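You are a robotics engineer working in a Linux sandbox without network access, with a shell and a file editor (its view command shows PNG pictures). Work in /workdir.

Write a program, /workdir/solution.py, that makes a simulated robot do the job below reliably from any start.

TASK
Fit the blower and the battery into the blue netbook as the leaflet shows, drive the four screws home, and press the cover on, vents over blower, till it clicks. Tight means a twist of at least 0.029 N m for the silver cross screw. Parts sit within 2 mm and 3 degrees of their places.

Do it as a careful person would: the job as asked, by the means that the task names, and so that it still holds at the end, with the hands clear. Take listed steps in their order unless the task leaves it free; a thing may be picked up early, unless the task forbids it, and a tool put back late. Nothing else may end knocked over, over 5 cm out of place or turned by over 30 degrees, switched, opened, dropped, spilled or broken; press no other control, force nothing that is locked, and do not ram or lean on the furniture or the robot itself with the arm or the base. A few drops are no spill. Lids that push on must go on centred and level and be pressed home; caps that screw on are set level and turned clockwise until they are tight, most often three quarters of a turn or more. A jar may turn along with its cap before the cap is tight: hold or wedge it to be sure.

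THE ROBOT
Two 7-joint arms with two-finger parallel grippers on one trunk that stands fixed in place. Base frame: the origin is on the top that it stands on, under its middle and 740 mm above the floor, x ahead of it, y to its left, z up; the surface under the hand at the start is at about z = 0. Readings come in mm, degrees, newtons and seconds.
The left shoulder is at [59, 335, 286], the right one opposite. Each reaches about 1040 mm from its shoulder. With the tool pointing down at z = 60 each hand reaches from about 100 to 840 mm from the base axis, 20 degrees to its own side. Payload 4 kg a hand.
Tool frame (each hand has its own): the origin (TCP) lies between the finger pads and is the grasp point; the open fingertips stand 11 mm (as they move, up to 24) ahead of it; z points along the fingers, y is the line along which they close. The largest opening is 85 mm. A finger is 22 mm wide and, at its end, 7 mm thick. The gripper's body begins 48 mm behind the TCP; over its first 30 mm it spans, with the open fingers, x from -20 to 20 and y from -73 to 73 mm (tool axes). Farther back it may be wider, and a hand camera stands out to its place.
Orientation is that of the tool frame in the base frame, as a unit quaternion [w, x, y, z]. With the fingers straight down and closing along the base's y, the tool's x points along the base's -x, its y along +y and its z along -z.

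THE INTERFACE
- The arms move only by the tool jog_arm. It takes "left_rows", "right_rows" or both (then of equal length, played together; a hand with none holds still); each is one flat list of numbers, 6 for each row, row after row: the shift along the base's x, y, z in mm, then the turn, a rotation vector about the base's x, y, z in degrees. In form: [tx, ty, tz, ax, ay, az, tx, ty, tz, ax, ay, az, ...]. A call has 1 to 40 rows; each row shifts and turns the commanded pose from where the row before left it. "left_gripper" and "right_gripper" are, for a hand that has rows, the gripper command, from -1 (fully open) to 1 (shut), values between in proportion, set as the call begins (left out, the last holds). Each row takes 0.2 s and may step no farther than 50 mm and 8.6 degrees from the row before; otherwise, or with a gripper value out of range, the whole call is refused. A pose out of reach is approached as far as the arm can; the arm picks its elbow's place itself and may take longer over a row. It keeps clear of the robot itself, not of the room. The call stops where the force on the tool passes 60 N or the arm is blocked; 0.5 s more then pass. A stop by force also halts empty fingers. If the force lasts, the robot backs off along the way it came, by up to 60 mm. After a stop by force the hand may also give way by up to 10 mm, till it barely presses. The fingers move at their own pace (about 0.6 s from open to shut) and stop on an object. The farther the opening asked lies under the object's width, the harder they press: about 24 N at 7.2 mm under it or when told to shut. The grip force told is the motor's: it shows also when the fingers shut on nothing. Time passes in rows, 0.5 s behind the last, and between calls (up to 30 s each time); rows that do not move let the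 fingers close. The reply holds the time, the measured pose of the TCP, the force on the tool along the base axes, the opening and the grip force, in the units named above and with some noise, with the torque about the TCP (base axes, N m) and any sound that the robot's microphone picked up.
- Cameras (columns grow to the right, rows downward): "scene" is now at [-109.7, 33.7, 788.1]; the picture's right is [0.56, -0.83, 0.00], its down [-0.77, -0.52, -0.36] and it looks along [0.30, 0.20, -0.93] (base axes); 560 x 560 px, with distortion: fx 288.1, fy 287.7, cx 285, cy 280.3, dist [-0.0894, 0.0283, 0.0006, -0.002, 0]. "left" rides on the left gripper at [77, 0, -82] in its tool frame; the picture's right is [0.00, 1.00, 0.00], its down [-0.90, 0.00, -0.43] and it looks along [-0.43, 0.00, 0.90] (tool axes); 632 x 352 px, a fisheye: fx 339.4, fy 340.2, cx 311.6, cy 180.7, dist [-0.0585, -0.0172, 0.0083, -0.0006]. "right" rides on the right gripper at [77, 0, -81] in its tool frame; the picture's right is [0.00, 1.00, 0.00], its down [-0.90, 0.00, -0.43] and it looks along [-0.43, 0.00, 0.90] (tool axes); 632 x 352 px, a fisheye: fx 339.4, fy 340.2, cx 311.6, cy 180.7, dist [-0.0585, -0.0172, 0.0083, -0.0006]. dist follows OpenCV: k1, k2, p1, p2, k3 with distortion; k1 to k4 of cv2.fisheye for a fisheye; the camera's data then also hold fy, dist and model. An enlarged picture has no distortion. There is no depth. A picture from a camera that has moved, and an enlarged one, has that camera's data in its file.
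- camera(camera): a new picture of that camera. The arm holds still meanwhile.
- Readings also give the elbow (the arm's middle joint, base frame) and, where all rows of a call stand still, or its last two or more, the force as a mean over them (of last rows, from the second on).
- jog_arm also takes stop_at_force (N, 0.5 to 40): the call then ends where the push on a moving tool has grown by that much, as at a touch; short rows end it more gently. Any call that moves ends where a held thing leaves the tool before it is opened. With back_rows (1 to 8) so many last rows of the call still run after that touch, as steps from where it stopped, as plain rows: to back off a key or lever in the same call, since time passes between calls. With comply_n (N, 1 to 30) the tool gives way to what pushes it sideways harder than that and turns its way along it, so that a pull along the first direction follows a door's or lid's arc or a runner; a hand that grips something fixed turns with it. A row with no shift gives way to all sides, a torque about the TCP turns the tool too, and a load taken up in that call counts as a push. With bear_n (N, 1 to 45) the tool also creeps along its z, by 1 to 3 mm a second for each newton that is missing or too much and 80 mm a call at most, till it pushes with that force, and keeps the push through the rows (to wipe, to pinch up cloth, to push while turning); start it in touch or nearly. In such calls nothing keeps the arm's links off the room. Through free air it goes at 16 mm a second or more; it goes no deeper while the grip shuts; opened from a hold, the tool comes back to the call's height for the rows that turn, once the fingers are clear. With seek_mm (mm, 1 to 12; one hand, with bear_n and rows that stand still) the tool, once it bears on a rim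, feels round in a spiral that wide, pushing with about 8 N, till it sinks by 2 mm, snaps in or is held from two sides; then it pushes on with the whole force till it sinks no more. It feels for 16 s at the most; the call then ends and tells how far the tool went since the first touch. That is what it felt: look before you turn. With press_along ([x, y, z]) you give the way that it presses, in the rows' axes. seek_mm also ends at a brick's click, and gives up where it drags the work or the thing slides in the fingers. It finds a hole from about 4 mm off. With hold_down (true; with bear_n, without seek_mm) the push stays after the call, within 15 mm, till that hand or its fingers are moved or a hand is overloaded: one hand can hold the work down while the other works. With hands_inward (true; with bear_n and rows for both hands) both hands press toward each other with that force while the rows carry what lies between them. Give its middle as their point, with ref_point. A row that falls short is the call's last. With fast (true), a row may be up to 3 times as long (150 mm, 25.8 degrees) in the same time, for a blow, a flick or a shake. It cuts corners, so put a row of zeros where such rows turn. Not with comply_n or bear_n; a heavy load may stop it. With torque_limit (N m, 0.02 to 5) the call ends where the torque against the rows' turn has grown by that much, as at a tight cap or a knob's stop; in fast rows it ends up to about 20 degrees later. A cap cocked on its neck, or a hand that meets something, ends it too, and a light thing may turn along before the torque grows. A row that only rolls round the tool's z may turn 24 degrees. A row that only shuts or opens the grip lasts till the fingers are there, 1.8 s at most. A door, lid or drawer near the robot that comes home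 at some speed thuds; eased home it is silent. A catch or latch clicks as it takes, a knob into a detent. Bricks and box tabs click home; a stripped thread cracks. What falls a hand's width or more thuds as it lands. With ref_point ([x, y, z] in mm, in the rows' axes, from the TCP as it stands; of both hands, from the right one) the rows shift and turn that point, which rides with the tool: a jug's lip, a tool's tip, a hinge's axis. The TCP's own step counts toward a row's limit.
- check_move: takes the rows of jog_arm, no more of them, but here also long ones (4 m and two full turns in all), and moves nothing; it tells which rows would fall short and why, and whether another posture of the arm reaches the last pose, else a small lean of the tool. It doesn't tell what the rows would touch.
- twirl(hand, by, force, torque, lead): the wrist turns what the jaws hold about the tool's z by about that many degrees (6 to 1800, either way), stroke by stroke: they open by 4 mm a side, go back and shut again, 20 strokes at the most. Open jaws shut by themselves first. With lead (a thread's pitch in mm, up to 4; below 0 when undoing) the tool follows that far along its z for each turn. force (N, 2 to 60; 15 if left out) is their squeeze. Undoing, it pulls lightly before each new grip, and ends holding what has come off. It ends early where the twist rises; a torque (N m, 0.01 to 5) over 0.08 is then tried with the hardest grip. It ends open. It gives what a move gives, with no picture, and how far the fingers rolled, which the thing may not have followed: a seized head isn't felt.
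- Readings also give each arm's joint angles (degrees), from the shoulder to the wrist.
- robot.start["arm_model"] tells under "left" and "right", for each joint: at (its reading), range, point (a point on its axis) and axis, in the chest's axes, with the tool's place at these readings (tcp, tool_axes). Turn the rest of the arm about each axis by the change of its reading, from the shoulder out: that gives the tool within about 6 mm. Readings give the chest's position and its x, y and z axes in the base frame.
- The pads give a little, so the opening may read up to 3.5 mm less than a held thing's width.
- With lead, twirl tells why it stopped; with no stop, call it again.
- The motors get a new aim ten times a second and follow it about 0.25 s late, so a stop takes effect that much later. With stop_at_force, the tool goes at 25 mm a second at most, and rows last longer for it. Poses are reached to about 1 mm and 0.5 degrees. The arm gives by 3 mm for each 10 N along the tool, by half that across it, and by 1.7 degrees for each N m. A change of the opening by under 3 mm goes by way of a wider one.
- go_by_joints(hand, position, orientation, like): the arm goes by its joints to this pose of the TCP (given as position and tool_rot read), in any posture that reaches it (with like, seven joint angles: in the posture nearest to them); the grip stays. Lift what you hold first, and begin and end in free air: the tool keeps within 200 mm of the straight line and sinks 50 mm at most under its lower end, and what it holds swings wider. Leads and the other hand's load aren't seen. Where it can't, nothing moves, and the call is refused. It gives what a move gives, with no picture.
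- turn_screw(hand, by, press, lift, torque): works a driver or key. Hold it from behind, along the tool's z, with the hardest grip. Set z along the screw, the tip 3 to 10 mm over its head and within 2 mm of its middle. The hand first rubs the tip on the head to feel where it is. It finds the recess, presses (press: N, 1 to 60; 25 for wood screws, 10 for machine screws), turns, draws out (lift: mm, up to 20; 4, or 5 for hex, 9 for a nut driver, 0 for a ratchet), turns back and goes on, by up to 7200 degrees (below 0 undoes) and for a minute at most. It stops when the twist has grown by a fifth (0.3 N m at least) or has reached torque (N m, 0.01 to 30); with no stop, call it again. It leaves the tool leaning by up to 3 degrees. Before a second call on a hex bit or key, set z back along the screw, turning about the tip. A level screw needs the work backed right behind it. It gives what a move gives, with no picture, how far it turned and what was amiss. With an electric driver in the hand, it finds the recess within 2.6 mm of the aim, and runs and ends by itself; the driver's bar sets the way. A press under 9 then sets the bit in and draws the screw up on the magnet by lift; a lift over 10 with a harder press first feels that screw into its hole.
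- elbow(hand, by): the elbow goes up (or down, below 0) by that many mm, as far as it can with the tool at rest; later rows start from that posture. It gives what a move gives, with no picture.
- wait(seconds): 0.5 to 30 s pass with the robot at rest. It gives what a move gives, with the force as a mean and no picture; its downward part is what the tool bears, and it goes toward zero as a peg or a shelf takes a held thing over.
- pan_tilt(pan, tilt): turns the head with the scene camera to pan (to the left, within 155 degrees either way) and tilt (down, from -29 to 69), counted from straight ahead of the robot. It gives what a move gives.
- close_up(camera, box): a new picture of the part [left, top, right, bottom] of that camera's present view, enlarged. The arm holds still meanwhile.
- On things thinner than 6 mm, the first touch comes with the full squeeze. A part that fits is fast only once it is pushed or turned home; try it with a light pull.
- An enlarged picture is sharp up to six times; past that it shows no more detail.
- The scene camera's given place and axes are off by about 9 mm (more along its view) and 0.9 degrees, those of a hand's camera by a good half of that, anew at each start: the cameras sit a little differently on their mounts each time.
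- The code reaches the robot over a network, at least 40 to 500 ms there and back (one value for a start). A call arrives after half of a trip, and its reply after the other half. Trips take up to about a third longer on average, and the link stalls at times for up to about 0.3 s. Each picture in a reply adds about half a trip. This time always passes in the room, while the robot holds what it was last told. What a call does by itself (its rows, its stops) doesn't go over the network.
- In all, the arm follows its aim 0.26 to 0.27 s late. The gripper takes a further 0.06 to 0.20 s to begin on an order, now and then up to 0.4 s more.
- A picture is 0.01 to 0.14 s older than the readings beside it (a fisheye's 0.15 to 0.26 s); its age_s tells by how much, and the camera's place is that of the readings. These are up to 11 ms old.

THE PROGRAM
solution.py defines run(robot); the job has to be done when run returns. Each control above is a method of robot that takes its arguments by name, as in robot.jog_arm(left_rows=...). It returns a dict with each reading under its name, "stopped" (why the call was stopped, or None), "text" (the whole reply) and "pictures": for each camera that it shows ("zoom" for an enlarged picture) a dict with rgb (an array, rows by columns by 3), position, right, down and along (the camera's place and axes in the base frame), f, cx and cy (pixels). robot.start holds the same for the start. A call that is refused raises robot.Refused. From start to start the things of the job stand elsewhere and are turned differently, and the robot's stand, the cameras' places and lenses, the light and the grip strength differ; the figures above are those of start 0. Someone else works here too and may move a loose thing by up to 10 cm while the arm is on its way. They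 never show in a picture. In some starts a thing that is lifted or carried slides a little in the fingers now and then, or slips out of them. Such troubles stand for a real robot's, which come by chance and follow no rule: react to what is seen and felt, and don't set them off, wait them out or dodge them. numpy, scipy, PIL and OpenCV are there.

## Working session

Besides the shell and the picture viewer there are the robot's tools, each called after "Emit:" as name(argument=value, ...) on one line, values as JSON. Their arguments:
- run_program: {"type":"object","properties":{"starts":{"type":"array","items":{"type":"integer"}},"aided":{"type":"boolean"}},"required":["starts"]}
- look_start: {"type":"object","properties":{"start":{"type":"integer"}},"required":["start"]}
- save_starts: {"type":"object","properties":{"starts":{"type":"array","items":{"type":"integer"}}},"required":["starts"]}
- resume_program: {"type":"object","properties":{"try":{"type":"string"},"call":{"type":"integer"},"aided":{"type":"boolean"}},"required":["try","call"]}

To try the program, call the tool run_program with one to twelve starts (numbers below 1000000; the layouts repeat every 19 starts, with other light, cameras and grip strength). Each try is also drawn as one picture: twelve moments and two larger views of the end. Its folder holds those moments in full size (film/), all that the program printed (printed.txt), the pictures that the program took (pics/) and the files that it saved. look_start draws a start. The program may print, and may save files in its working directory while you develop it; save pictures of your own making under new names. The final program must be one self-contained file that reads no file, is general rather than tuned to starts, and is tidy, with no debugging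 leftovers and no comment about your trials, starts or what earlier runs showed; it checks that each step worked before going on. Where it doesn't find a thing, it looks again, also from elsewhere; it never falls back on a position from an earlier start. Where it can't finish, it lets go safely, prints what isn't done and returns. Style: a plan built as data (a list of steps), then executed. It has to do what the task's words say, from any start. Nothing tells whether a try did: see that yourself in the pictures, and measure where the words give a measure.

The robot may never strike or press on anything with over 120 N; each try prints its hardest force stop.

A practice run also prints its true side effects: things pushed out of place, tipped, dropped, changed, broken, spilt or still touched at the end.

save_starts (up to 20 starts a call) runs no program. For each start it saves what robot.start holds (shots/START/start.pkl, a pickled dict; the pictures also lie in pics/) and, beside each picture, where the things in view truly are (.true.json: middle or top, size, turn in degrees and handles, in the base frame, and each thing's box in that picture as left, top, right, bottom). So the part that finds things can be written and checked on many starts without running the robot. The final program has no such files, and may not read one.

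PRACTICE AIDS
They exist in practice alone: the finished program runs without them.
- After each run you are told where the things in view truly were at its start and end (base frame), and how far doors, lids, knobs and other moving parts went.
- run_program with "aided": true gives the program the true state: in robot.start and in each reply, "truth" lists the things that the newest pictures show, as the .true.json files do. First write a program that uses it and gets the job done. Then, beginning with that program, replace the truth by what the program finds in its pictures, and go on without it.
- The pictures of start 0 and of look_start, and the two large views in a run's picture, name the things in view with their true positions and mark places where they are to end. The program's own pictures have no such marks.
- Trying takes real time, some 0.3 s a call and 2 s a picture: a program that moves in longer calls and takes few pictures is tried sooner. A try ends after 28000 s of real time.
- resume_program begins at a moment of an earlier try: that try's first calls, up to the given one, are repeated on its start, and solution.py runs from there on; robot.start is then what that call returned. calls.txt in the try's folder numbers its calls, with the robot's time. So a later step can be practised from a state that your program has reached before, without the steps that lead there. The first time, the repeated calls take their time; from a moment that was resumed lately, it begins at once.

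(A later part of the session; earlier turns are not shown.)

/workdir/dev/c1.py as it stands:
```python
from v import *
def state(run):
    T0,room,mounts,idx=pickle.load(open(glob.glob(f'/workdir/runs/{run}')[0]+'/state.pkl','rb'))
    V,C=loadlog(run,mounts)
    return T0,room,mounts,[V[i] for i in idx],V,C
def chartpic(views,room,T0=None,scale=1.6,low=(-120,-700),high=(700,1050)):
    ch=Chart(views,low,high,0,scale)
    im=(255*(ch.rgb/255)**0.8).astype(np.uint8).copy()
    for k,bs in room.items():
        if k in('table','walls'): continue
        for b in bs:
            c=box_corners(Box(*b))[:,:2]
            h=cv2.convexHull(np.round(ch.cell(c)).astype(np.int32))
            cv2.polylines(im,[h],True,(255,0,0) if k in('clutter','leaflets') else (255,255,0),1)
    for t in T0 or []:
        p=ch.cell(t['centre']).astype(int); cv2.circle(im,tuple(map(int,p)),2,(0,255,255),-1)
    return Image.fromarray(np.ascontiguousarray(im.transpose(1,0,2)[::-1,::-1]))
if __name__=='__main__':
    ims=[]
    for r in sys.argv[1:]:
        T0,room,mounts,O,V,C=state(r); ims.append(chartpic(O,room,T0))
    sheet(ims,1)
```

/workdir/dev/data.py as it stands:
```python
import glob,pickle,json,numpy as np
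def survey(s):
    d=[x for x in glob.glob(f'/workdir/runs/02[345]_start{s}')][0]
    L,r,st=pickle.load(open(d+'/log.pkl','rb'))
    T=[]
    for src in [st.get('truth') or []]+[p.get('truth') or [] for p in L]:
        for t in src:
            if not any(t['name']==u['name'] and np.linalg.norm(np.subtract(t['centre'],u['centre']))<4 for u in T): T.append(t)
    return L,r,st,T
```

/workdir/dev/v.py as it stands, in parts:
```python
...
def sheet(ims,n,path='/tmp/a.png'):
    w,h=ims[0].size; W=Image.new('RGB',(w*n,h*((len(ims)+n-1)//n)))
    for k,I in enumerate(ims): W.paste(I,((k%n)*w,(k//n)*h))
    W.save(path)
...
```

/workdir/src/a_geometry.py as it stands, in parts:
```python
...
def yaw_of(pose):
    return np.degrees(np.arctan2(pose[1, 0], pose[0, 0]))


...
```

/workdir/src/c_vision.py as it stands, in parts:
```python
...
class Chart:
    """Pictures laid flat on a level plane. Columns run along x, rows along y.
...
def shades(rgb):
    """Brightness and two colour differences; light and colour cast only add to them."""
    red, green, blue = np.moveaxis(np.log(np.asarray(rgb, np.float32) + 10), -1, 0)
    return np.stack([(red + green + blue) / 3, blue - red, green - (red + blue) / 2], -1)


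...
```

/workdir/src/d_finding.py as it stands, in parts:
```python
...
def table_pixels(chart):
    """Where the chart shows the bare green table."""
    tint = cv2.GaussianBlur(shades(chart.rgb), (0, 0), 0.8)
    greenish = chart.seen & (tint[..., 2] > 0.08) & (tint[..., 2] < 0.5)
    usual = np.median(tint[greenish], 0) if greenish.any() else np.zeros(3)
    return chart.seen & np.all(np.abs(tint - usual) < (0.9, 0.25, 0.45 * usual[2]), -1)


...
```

View /tmp/a.png

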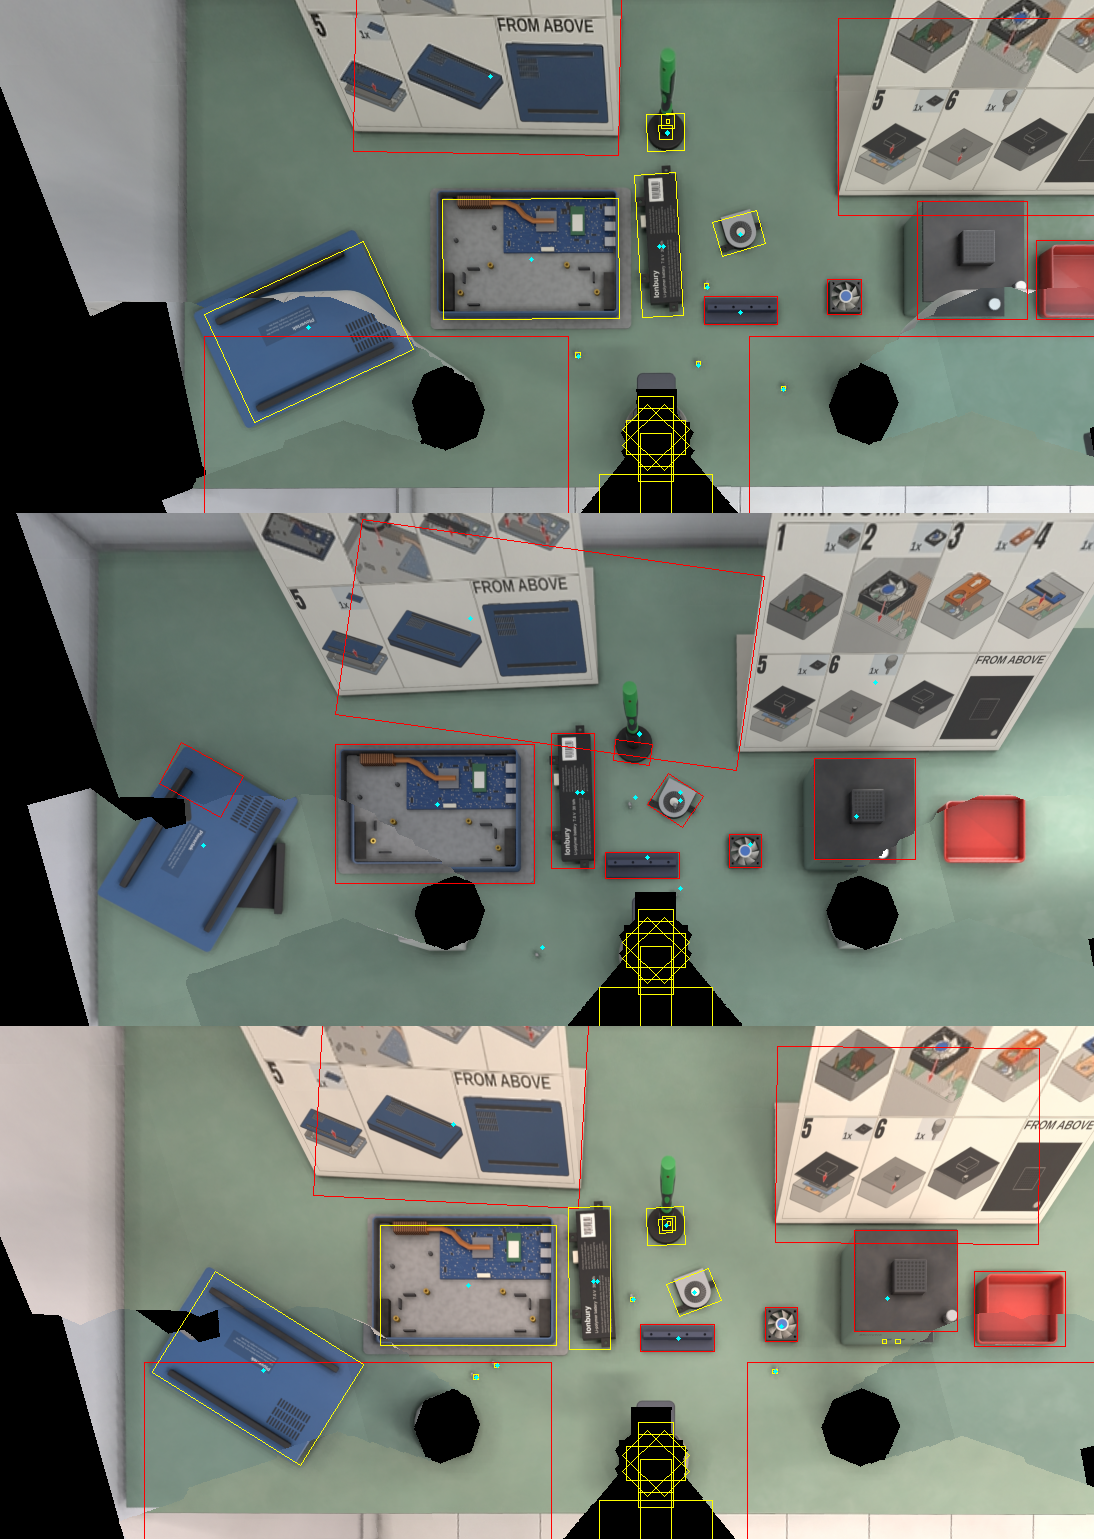

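```bash
cd /workdir/dev; cat > c2.py <<'EOF'
from c1 import *
for r in ('029_start0','029_start4','029_start7'):
    T0,room,mounts,O,V,C=state(r)
    print(r,{k:np.round(m,1) for k,m in mounts.items()})
    for k in ('walls','leaflets','clutter'):
        for b in room[k]: print('  ',k,np.round(b[0][:3,3]),np.round(b[1]),round(yaw_of(b[0])))
    print([ (c[0],round(c[2].get('t',0))) for c in C if c[0] in('go_by_joints',)])
EOF
python3 c2.py
```

```text
029_start0 {'right': array([ 0.7,  4.2, -3. ,  0.4, -0.2,  0.5]), 'left': array([0., 0., 0., 0., 0., 0.]), 'scene': array([ 4.7,  6.6, -9.3, -0.6, -0.3, -0.7])}
   walls [1861.    0. 1500.] [1139. 3000. 1500.] 0
   walls [   0. 1877. 1500.] [3000. 1123. 1500.] 0
   leaflets [  5. 431.  55.] [100. 291. 192.] 0
   leaflets [612. 270.  55.] [100. 212. 192.] -1
   leaflets [   5. -446.   55.] [100. 296. 192.] 0
   leaflets [ 513. -503.   55.] [100. 211. 192.] 0
   clutter [ 203. -136.   11.] [59. 22. 11.] 90
   clutter [ 225. -302.   13.] [27. 28. 13.] 90
   clutter [ 283. -507.   40.] [94. 88. 40.] 0
   clutter [ 252. -685.   31.] [63. 76. 31.] 0
   clutter [ 478. -899.   11.] [48. 18. 11.] 81
[('go_by_joints', 2), ('go_by_joints', 3), ('go_by_joints', 6), ('go_by_joints', 9), ('go_by_joints', 12), ('go_by_joints', 28), ('go_by_joints', 32), ('go_by_joints', 34), ('go_by_joints', 42), ('go_by_joints', 45), ('go_by_joints', 47), ('go_by_joints', 50), ('go_by_joints', 56), ('go_by_joints', 59), ('go_by_joints', 89), ('go_by_joints', 92), ('go_by_joints', 101), ('go_by_joints', 109), ('go_by_joints', 113), ('go_by_joints', 116), ('go_by_joints', 119)]
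029_start4 {'right': array([0., 0., 0., 0., 0., 0.]), 'left': array([0., 0., 0., 0., 0., 0.]), 'scene': array([0., 0., 0., 0., 0., 0.])}
   walls [1949.    0. 1500.] [1051. 3000. 1500.] 0
   walls [   0. 1947. 1500.] [3000. 1053. 1500.] 0
   leaflets [488. 170.  55.] [100. 324. 192.] -8
   clutter [273. 728.  18.] [56. 37. 18.] 61
   clutter [218. 354.  40.] [159. 111.  40.] 90
   clutter [239. 133.  16.] [ 34. 108.  16.] 90
   clutter [317.  37.  11.] [29. 16. 11.] 82
   clutter [136.  22.  11.] [59. 21. 11.] 90
   clutter [240. -31.  14.] [33. 30. 14.] 56
   clutter [ 159. -143.   12.] [26. 26. 12.] 90
   clutter [ 226. -334.   40.] [81. 81. 40.] 90
[('go_by_joints', 1), ('go_by_joints', 3), ('go_by_joints', 5), ('go_by_joints', 7), ('go_by_joints', 10), ('go_by_joints', 16), ('go_by_joints', 18), ('go_by_joints', 20), ('go_by_joints', 25), ('go_by_joints', 27), ('go_by_joints', 29), ('go_by_joints', 31), ('go_by_joints', 35), ('go_by_joints', 37)]
029_start7 {'right': array([-4.8, -2.7, 16.2, -0.1,  0.1, -0.1]), 'left': array([0., 0., 0., 0., 0., 0.]), 'scene': array([-2.5,  3.4, -0.5, -0. , -0.3,  0.5])}
   walls [1860.    0. 1500.] [1140. 3000. 1500.] 0
   walls [   0. 1925. 1500.] [3000. 1075. 1500.] 0
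   leaflets [  5. 493.  55.] [100. 325. 192.] 0
   leaflets [575. 328.  55.] [100. 212. 192.] -3
   leaflets [   5. -465.   55.] [100. 319. 192.] 0
   leaflets [ 509. -403.   55.] [100. 210. 192.] 0
   clutter [201. -34.  11.] [22. 59. 11.] 0
   clutter [ 222. -201.   12.] [26. 27. 12.] 90
   clutter [ 292. -400.   40.] [83. 81. 40.] 90
   clutter [ 247. -582.   30.] [73. 60. 30.] 90
[('go_by_joints', 1), ('go_by_joints', 3), ('go_by_joints', 5), ('go_by_joints', 7), ('go_by_joints', 9), ('go_by_joints', 10), ('go_by_joints', 16), ('go_by_joints', 18), ('go_by_joints', 20), ('go_by_joints', 25), ('go_by_joints', 27), ('go_by_joints', 30), ('go_by_joints', 32), ('go_by_joints', 35), ('go_by_joints', 37), ('go_by_joints', 67), ('go_by_joints', 69), ('go_by_joints', 76), ('go_by_joints', 83), ('go_by_joints', 86), ('go_by_joints', 90), ('go_by_joints', 93), ('go_by_joints', 95), ('go_by_joints', 98), ('go_by_joints', 101), ('go_by_joints', 106), ('go_by_joints', 109), ('go_by_joints', 111), ('go_by_joints', 116), ('go_by_joints', 121), ('go_by_joints', 123), ('go_by_joints', 130), ('go_by_joints', 136), ('go_by_joints', 142)]
```

```bash
cd /workdir/dev; cat s2.py | head -40; cat > c3.py <<'EOF'
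from c1 import *
ims=[]
for r in ('029_start0','029_start4','029_start7'):
    T0,room,mounts,O,V,C=state(r)
    for cam in ('scene','right','left'):
        vs=[v for v in O if v.cam==cam]
        ch=Chart(vs,(-120,-1100),(900,1200),0,4); t=table_pixels(ch)
        print(r,cam,np.median(ch.rgb[t],0),np.median(shades(ch.rgb[t]),0))
    vs=[v for v in O if v.cam=='scene']
    ch=Chart(vs,(-120,-1100),(900,1200),0,4); t=table_pixels(ch)
    im=ch.rgb.astype(np.uint8); im2=im.copy(); im2[t]=(0,255,0)
    ims+=[Image.fromarray(np.ascontiguousarray(i.transpose(1,0,2)[::-1,::-1])) for i in (im,im2)]
sheet(ims,2)
EOF
python3 c3.py
```

```text
from v import *
RUNS={int(d.split('start')[1])%19:d.split('/')[-1] for d in sorted(glob.glob('/workdir/runs/02[78]_start*'))}
OFF={'netbook blower':(BLOWER,(0,0,-4),0),'flat netbook battery':(BATTERY,(0,-7,-5),12),'blue netbook cover':(COVER,(0,0,-7),14),'screwdriver foot':(FOOT,(0,0,-20),0)}
def alltruth(s,V):
    from data import survey
    T=list(survey(s)[3])
    for v in V:
        for t in v.truth or []:
            if not any(t['name']==u['name'] and np.linalg.norm(np.subtract(t['centre'],u['centre']))<4 for u in T): T.append(t)
    return T
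def case(s):
    M={'scene':np.zeros(6)}; V,C=loadlog(RUNS[s],M); return V,M['scene'],alltruth(s,V)
if __name__=='__main__':
  R={}
  for s in map(int,sys.argv[1:]) if sys.argv[1:] else range(19):
    V,mount,T=case(s); t0=time.time(); lo,hi=(-40,-600),(520,900)
    nb=[t for t in T if t['name']=='blue netbook'][0]; N=flat(*nb['centre'][:2],0,-90)
    f=search(NETBOOK,V,lo,hi,0,(10,10,15,0,0,10)); out='%2d nb %s %.2f %.2f'%(s,np.round(show(f.pose)-show(N))[:4],*f[1:]) if f else '%d nb NONE'%s
    g=measure(NETBOOK,V,N,20,play=(.1,.1,.1,0,0,.05),mount=mount); out+=' cal %.2f'%g.score; R[s]={'mount':mount.copy(),'blue netbook':N}
    for name,(model,off,base) in OFF.items():
        t=[t for t in T if t['name']==name][0]; P=flat(*t['centre'],t['yaw'])@frame(off)
        f=search(model,V,lo,hi,base,LEVEL if model is FOOT else LOOSE); R[s][name]=f.pose if f else None
        out+=' | '+name.split()[-1]+(' %s %.2f %.2f'%(np.round(show(f.pose)-show(P))[[0,1,2,3,4] if model is not FOOT else [0,1]].astype(int),*f[1:]) if f else ' NONE')
    print(out,'%.0fs'%(time.time()-t0),flush=True)
  if len(R)==19: pickle.dump(R,open('s2.pkl','wb'))
029_start0 scene [ 87.1  107.67  92.39] [4.66 0.05 0.16]
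029_start0 right [103.27 136.62 121.87] [4.87 0.15 0.18]
029_start0 left [ 92.73 116.21 101.47] [4.73 0.08 0.16]
029_start4 scene [ 85.48 106.49  94.52] [4.66 0.09 0.15]
029_start4 right [114.92 139.14 121.53] [4.9  0.05 0.15]
029_start4 left [ 98.77 119.97 106.27] [4.77 0.07 0.15]
029_start7 scene [125.4  142.26 118.29] [ 4.93 -0.06  0.14]
029_start7 right [128.07 151.22 131.76] [4.99 0.02 0.14]
029_start7 left [100.85 122.45 108.49] [4.79 0.07 0.14]
```

View /tmp/a.png

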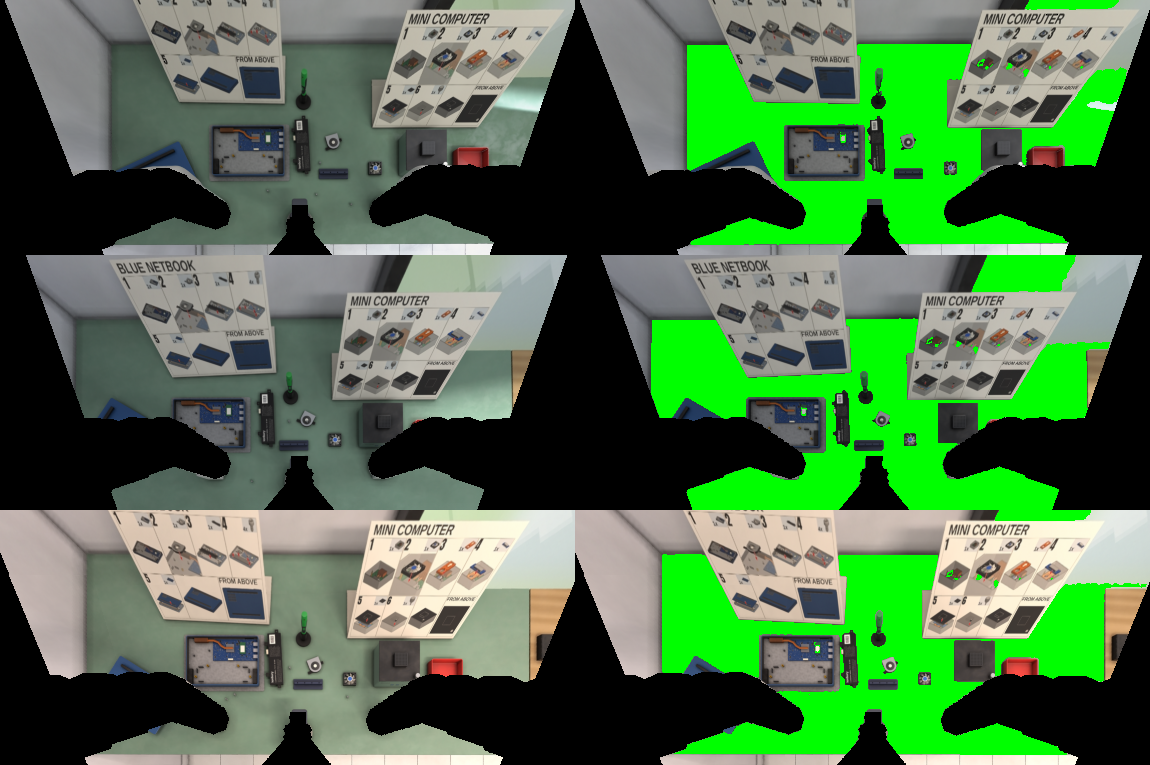

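```bash
cd /workdir/dev; ls -t e*.py | head -8; for f in e15 e16 e17 e18; do echo "## $f"; cat $f.py; done; ls ../runs | tr '\n' ' '
```

```text
e18.py
e17.py
e16.py
e15.py
e14.py
e13.py
e12.py
e11.py
## e15
def goq(b,h,p,R,like):
    q,ok,_=b.K[h].solve(np.array(p,float),R,[like]); t=b.r['t']
    b.do('go_by_joints',hand=h,position=[float(x) for x in p],orientation=quat(R),like=[float(x) for x in q[0]])
    print('goq',ok,np.round(q[0]),b.r[h+'_joint angles'],b.r[h+'_elbow'],round(b.r['t']-t,1),b.r[h+'_opening'],extra(b.r))
def run(robot):
    b=B(robot); b.K={h:Kin(AM[h],np.array(CH)) for h in('left','right')}
    b.do('wait',seconds=0.5)
    b.move('right',[300,-300,300])
    h='left'
    def sc(tag):
        zoom(b,h,1.2,tag); tr(b,'blue netbook'); print(b.r[h+'_contact_force'],b.r[h+'_torque'])
    C=np.array([371,415,0.]); RC=rotv([0,0,71.3])
    R=down(251.3); G=C+RC@[0,-66,22.7+tip(10)]
    goq(b,h,G+[0,0,100],R,[-10,30,0,100,0,50,60]); grip(b,h,26); b.move(h,G+[0,0,20],R); fine(b,h,G,R); sc('pre')
    grip(b,h,0); b.move(h,G+[0,0,40],R,step=10); b.do('wait',seconds=2); sc('held')
    N=np.array([234.3,50.7,0.]); RN=rotv([0,0,-90])
    Q=N+RN@[0,-66,26.7+tip(10)]
    goq(b,h,[330,300,100],down(150),[10,10,0,130,0,30,-20]); sc('carry')
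    R=down(90)
    goq(b,h,Q+[0,0,40],R,[70,20,0,130,0,30,-20]); b.do('wait',seconds=1); sc('hover')
    fine(b,h,Q+[0,0,14],R); sc('hover')
    touch(b,h,20,3); sc('touch'); bear(b,h,6); sc('bear')
    grip(b,h,24); b.move(h,Q+[0,0,60],R); sc('after')
    b.save()
## e16
def run(robot):
    b=B(robot); b.K={h:Kin(AM[h],np.array(CH)) for h in('left','right')}
    b.do('wait',seconds=0.5)
    h='left'; R=down(90)
    def sc(tag):
        zoom(b,h,1.2,tag); tr(b,'cover')
    N=np.array([234.7,50.3,0.]); RN=rotv([0,0,-90])
    grip(b,h,0)
    for u,v in ((0,0),(0,86),(-128,84),(128,84),(128,-84),(0,-84),(-128,-84),(-128,0),(128,0)):
        Q=N+RN@[u,v,26+24.6]
        b.move(h,Q+[0,0,20],R); fine(b,h,Q+[0,0,6],R); touch(b,h,12,3); 
        for F in (10,25): bear(b,h,F)
        b.move(h,Q+[0,0,20],R); sc('p')
    b.save()
## e17
def goj(b,h,q):
    q0=np.array(b.r[h+'_joint angles']); q=np.array(q,float); n=int(np.ceil(np.abs(q-q0).max()/45))
    for i in range(1,n+1):
        qi=q0+(q-q0)*i/n; P,R,_,_=b.K[h].fk(qi)
        t=b.r['t']
        try: b.do('go_by_joints',hand=h,position=[float(x) for x in P[0]],orientation=quat(R[0]),like=[float(x) for x in qi])
        except b.robot.Refused as e: print('refused',h,qi,e); continue

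def run(robot):
    b=B(robot); kins(b)
    b.do('jog_arm',left_rows=[0,0,40,0,0,0]*4,right_rows=[0,0,40,0,0,0]*4)
    for h in('left','right'):
        q=np.array(b.r[h+'_joint angles'])
        goj(b,h,[0,-25,0,45,0,60,q[6]])
    for pan,tilt in ((0,69),(45,69),(-45,69)):
        b.do('pan_tilt',pan=pan,tilt=tilt); b.pic('scene',None,'pan%d'%pan)
    b.do('pan_tilt',pan=0,tilt=69)
    p=b.pic('scene',None,'all')
    for y in range(-600,901,250):
        for x in (110,370):
            C=np.array([[x+a*135,y+c*135,0] for a in(-1,1) for c in(-1,1)],float); u=proj(p,C)
            box=np.r_[u.min(0).clip(0,559),u.max(0).clip(0,559)]
            if min(box[2:]-box[:2])>20: b.pic('scene',box,'tile')
    for pan in ():
        b.do('pan_tilt',pan=pan,tilt=0); b.pic('scene',None,'room')
    pickle.dump((b.log,b.r,{k:v for k,v in robot.start.items() if k!='pictures'}),open('log.pkl','wb'))
## e18
def goj(b,h,q):
    q0=np.array(b.r[h+'_joint angles']); q=np.array(q,float); n=int(np.ceil(np.abs(q-q0).max()/45))
    for i in range(1,n+1):
        qi=q0+(q-q0)*i/n; P,R,_,_=b.K[h].fk(qi)
        t=b.r['t']
        try: b.do('go_by_joints',hand=h,position=[float(x) for x in P[0]],orientation=quat(R[0]),like=[float(x) for x in qi])
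        except b.robot.Refused as e: print('refused',h,qi,e); continue

def run(robot):
    b=B(robot); kins(b)
    b.do('jog_arm',left_rows=[0,0,40,0,0,0]*4,right_rows=[0,0,40,0,0,0]*4)
    for h in('left','right'):
        q=np.array(b.r[h+'_joint angles'])
        goj(b,h,[0,-25,0,45,0,60,q[6]])
    for pan,tilt in ((0,69),(45,69),(-45,69)):
        b.do('pan_tilt',pan=pan,tilt=tilt); b.pic('scene',None,'pan%d'%pan)
    b.do('pan_tilt',pan=0,tilt=69)
    p=b.pic('scene',None,'all')
    for y in range(-600,901,250):
        for x in (110,370):
            C=np.array([[x+a*135,y+c*135,0] for a in(-1,1) for c in(-1,1)],float); u=proj(p,C)
            box=np.r_[u.min(0).clip(0,559),u.max(0).clip(0,559)]
            if min(box[2:]-box[:2])>20: b.pic('scene',box,'tile')
    for pan in ():
        b.do('pan_tilt',pan=pan,tilt=0); b.pic('scene',None,'room')
    def aim(h,c,t):
        a=np.array(t,float)-c; a/=np.linalg.norm(a); r=np.cross(a,[0,0,1.]); r/=np.linalg.norm(r); d=np.cross(a,r)
        R=np.stack([r,d,a],1)@np.stack([[0,1,0],np.cross(AL,[0,1,0]),AL],1).T
        q,ok,_=b.K[h].solve(c-R@CAM,R,[[0,40,0,60,0,100,0],[0,40,0,60,60,100,0],[0,40,0,60,-60,100,0],[-30,40,0,60,60,100,90],[30,40,0,60,-60,100,-90]])
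        ok&=np.abs(q[:,5])<116
        print(np.round(q),ok)
        if ok.any(): goj(b,h,q[ok][0]); b.do('wait',seconds=0.5); zoom(b,h,1.1,'body')
    if b.r['t']>0 and robot.start['left_position'][1]>450 and robot.start['left_position'][1]<460:
        aim('left',np.array([250,450,560.]),[-50,0,350])
        aim('left',np.array([330,330,450.]),[0,-100,200])
        goj(b,'left',[0,-25,0,45,0,60,0])
        for yaw in (0,90):
            q,ok,_=b.K['right'].solve(np.array([330,-100,420.]),down(yaw+180),[[40,10,0,90,0,70,0]]); goj(b,'right',q[0])
            p=b.pic('scene',None,'hand'); u=proj(p,np.array([330,-100,550.])); b.pic('scene',np.r_[u-150,u+150].clip(0,559),'hand')
            aim('left',np.array([330,330,560.]),[330,-100,540])
            b.log[-1]['other']=(b.r['right_position'],b.r['right_tool_rot'])
    pickle.dump((b.log,b.r,{k:v for k,v in robot.start.items() if k!='pictures'}),open('log.pkl','wb'))
002_start3 003_start3 004_start3 005_start3 006_start3 007_start3 008_start3 009_start3 010_start3 011_start3 012_start3 013_start3 014_start3 015_start3 016_start3 017_start3 018_start3 019_start3 020_start3 021_start3 022_start3 023_start0 023_start13 023_start4 023_start6 024_start1 024_start10 024_start11 024_start12 024_start14 024_start15 024_start2 024_start3 024_start5 024_start7 024_start8 024_start9 025_start16 025_start17 025_start18 026_start11 026_start31 027_start19 027_start20 027_start21 027_start22 027_start23 027_start24 027_start25 027_start26 027_start27 027_start28 028_start28 028_start29 028_start30 028_start32 028_start33 028_start34 028_start35 028_start36 028_start37 028_start50 029_start0 029_start4 029_start7 
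```

```bash
cd /workdir/dev; cat base.py | head -120; cat mock.py m1.py
```

```text
import numpy as np, json, pickle, cv2
from scipy.spatial.transform import Rotation as Rot
def rotv(v): return Rot.from_rotvec(np.radians(np.asarray(v,float))).as_matrix()
def vecof(R): return np.degrees(Rot.from_matrix(R).as_rotvec())
def qmat(q): return Rot.from_quat([q[1],q[2],q[3],q[0]]).as_matrix()
def quat(R):
    x,y,z,w=Rot.from_matrix(R).as_quat(); return [float(w),float(x),float(y),float(z)]
DOWN=np.diag([-1.,1,-1])
def down(yaw=0,pitch=0,roll=0): return rotv([0,0,yaw])@DOWN@rotv([0,pitch,0])@rotv([roll,0,0])
def proj(p,P):
    d=np.array(P,float)-p['position']
    x,y,z=d@p['right'],d@p['down'],d@p['along']
    a,b=x/z,y/z
    s=1
    if 'dist' in p:
        k=p['dist']
        if p['model']=='fisheye':
            r=np.hypot(a,b);t=np.arctan(r);s=t*(1+k[0]*t**2+k[1]*t**4+k[2]*t**6+k[3]*t**8)/np.maximum(r,1e-9)
        else:
            r2=a*a+b*b;s=1+k[0]*r2+k[1]*r2*r2
    return np.stack([p['cx']+p['f']*a*s,p['cy']+p.get('fy',p['f'])*b*s],-1)
class B:
    def __init__(s,robot):
        s.robot=robot; s.r=robot.start; s.log=[]; s.truth=robot.start.get('truth',[])
    def do(s,name,**k):
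        r=getattr(s.robot,name)(**k)
        if 'left_position' in r: s.r=r
        if r.get('truth'): s.truth=r['truth']
        return r
    def pose(s,h): return np.array(s.r[h+'_position']),qmat(s.r[h+'_tool_rot'])
    def move(s,h,p=None,R=None,step=40,grip=None,**k):
        p0,R0=s.pose(h)
        p=p0 if p is None else np.array(p,float); R=R0 if R is None else R
        d=p-p0; v=vecof(R@R0.T)
        n=int(max(1,np.ceil(np.linalg.norm(d)/step),np.ceil(np.linalg.norm(v)/8)))
        a={h+'_rows':[float(x) for x in list(np.r_[d,v]/n)*n]}
        if grip is not None: a[h+'_gripper']=grip
        r=s.do('jog_arm',**a,**k)
        p1,R1=s.pose(h)
        print('move',h,np.round(p,1),'err',np.round(p1-p,1),np.round(vecof(R1@R.T),2),'q',r[h+'_joint angles'],r['stopped'] or '')
        return r
    def thing(s,n,i=0): return [t for t in s.truth if t['name']==n][i]
    def pic(s,cam,box=None,tag=''):
        r=s.do('camera',camera=cam) if box is None else s.do('close_up',camera=cam,box=[int(x) for x in box])
        p=dict(r['pictures'][cam if box is None else 'zoom']); p['cam']=cam; p['tag']=tag;p['box']=box
        if cam!='scene': p['tcp']=s.r[cam+'_position']; p['quat']=s.r[cam+'_tool_rot']
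        p['truth']=r.get('truth')
        s.log.append(p); return p
    def save(s): pickle.dump(s.log,open('log.pkl','wb'))
"""kinematic mock of the robot, for planning tests"""
import numpy as np
from scipy.spatial.transform import Rotation
from data import survey
import pickle,glob
class Mock:
    class Refused(Exception): pass
    def __init__(s,n,S):
        L,r,st,T=survey(n); s.S=S; s.start=dict(st,truth=T); s.now=dict(st)
        p=pickle.load(open(f'/workdir/shots/{n}/start.pkl','rb')); s.start['pictures']=p['pictures']; s.L=L
        s.link={h:S.Linkage(st['arm_model'][h],np.array(st['chest position'])) for h in('left','right')}
    def rep(s,**k): return dict(s.now,stopped=None,text='',**k)
    def go_by_joints(s,hand,position,orientation,like):
        s.now['t']+=1+np.abs(np.subtract(like,s.now[hand+'_joint angles'])).max()/20
        s.now.update({hand+'_position':position,hand+'_tool_rot':orientation,hand+'_joint angles':like}); return s.rep()
    def wait(s,seconds): return s.rep()
    def pan_tilt(s,**k): return s.rep()
    def camera(s,camera): return dict(text='',pictures={'scene':[p for p in s.L if p['tag']=='all'][0]})
    def close_up(s,camera,box): return dict(text='',pictures={'zoom':[p for p in s.L if p['tag']=='tile'][0]})
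import sys,time; sys.path.insert(0,'/workdir')
import solution as S, numpy as np
from mock import Mock
for n in map(int,sys.argv[1:]):
    r=Mock(n,S); b=S.Bench(r); b.park(); t=time.time()
    for h,y in zip(b.hands.values(),(-460,560)):
        h.face((170,y,0),450,yaws=(-15,0,15,165,180,195)); print(h.posture.round(),(h.pose@h.eye)[:3,3].round(),time.time()-t); h.park()
    h=b.hands['right']
    for d,s,roll in ((200, 20, 120), (290, 0, 40), (190, 25, -40), (230, -15, -120)):
        h.face(np.array([235,350,16.]),d,s,roll=roll); print(h.posture.round(),(h.pose@h.eye)[:3,3].round(),time.time()-t)
```

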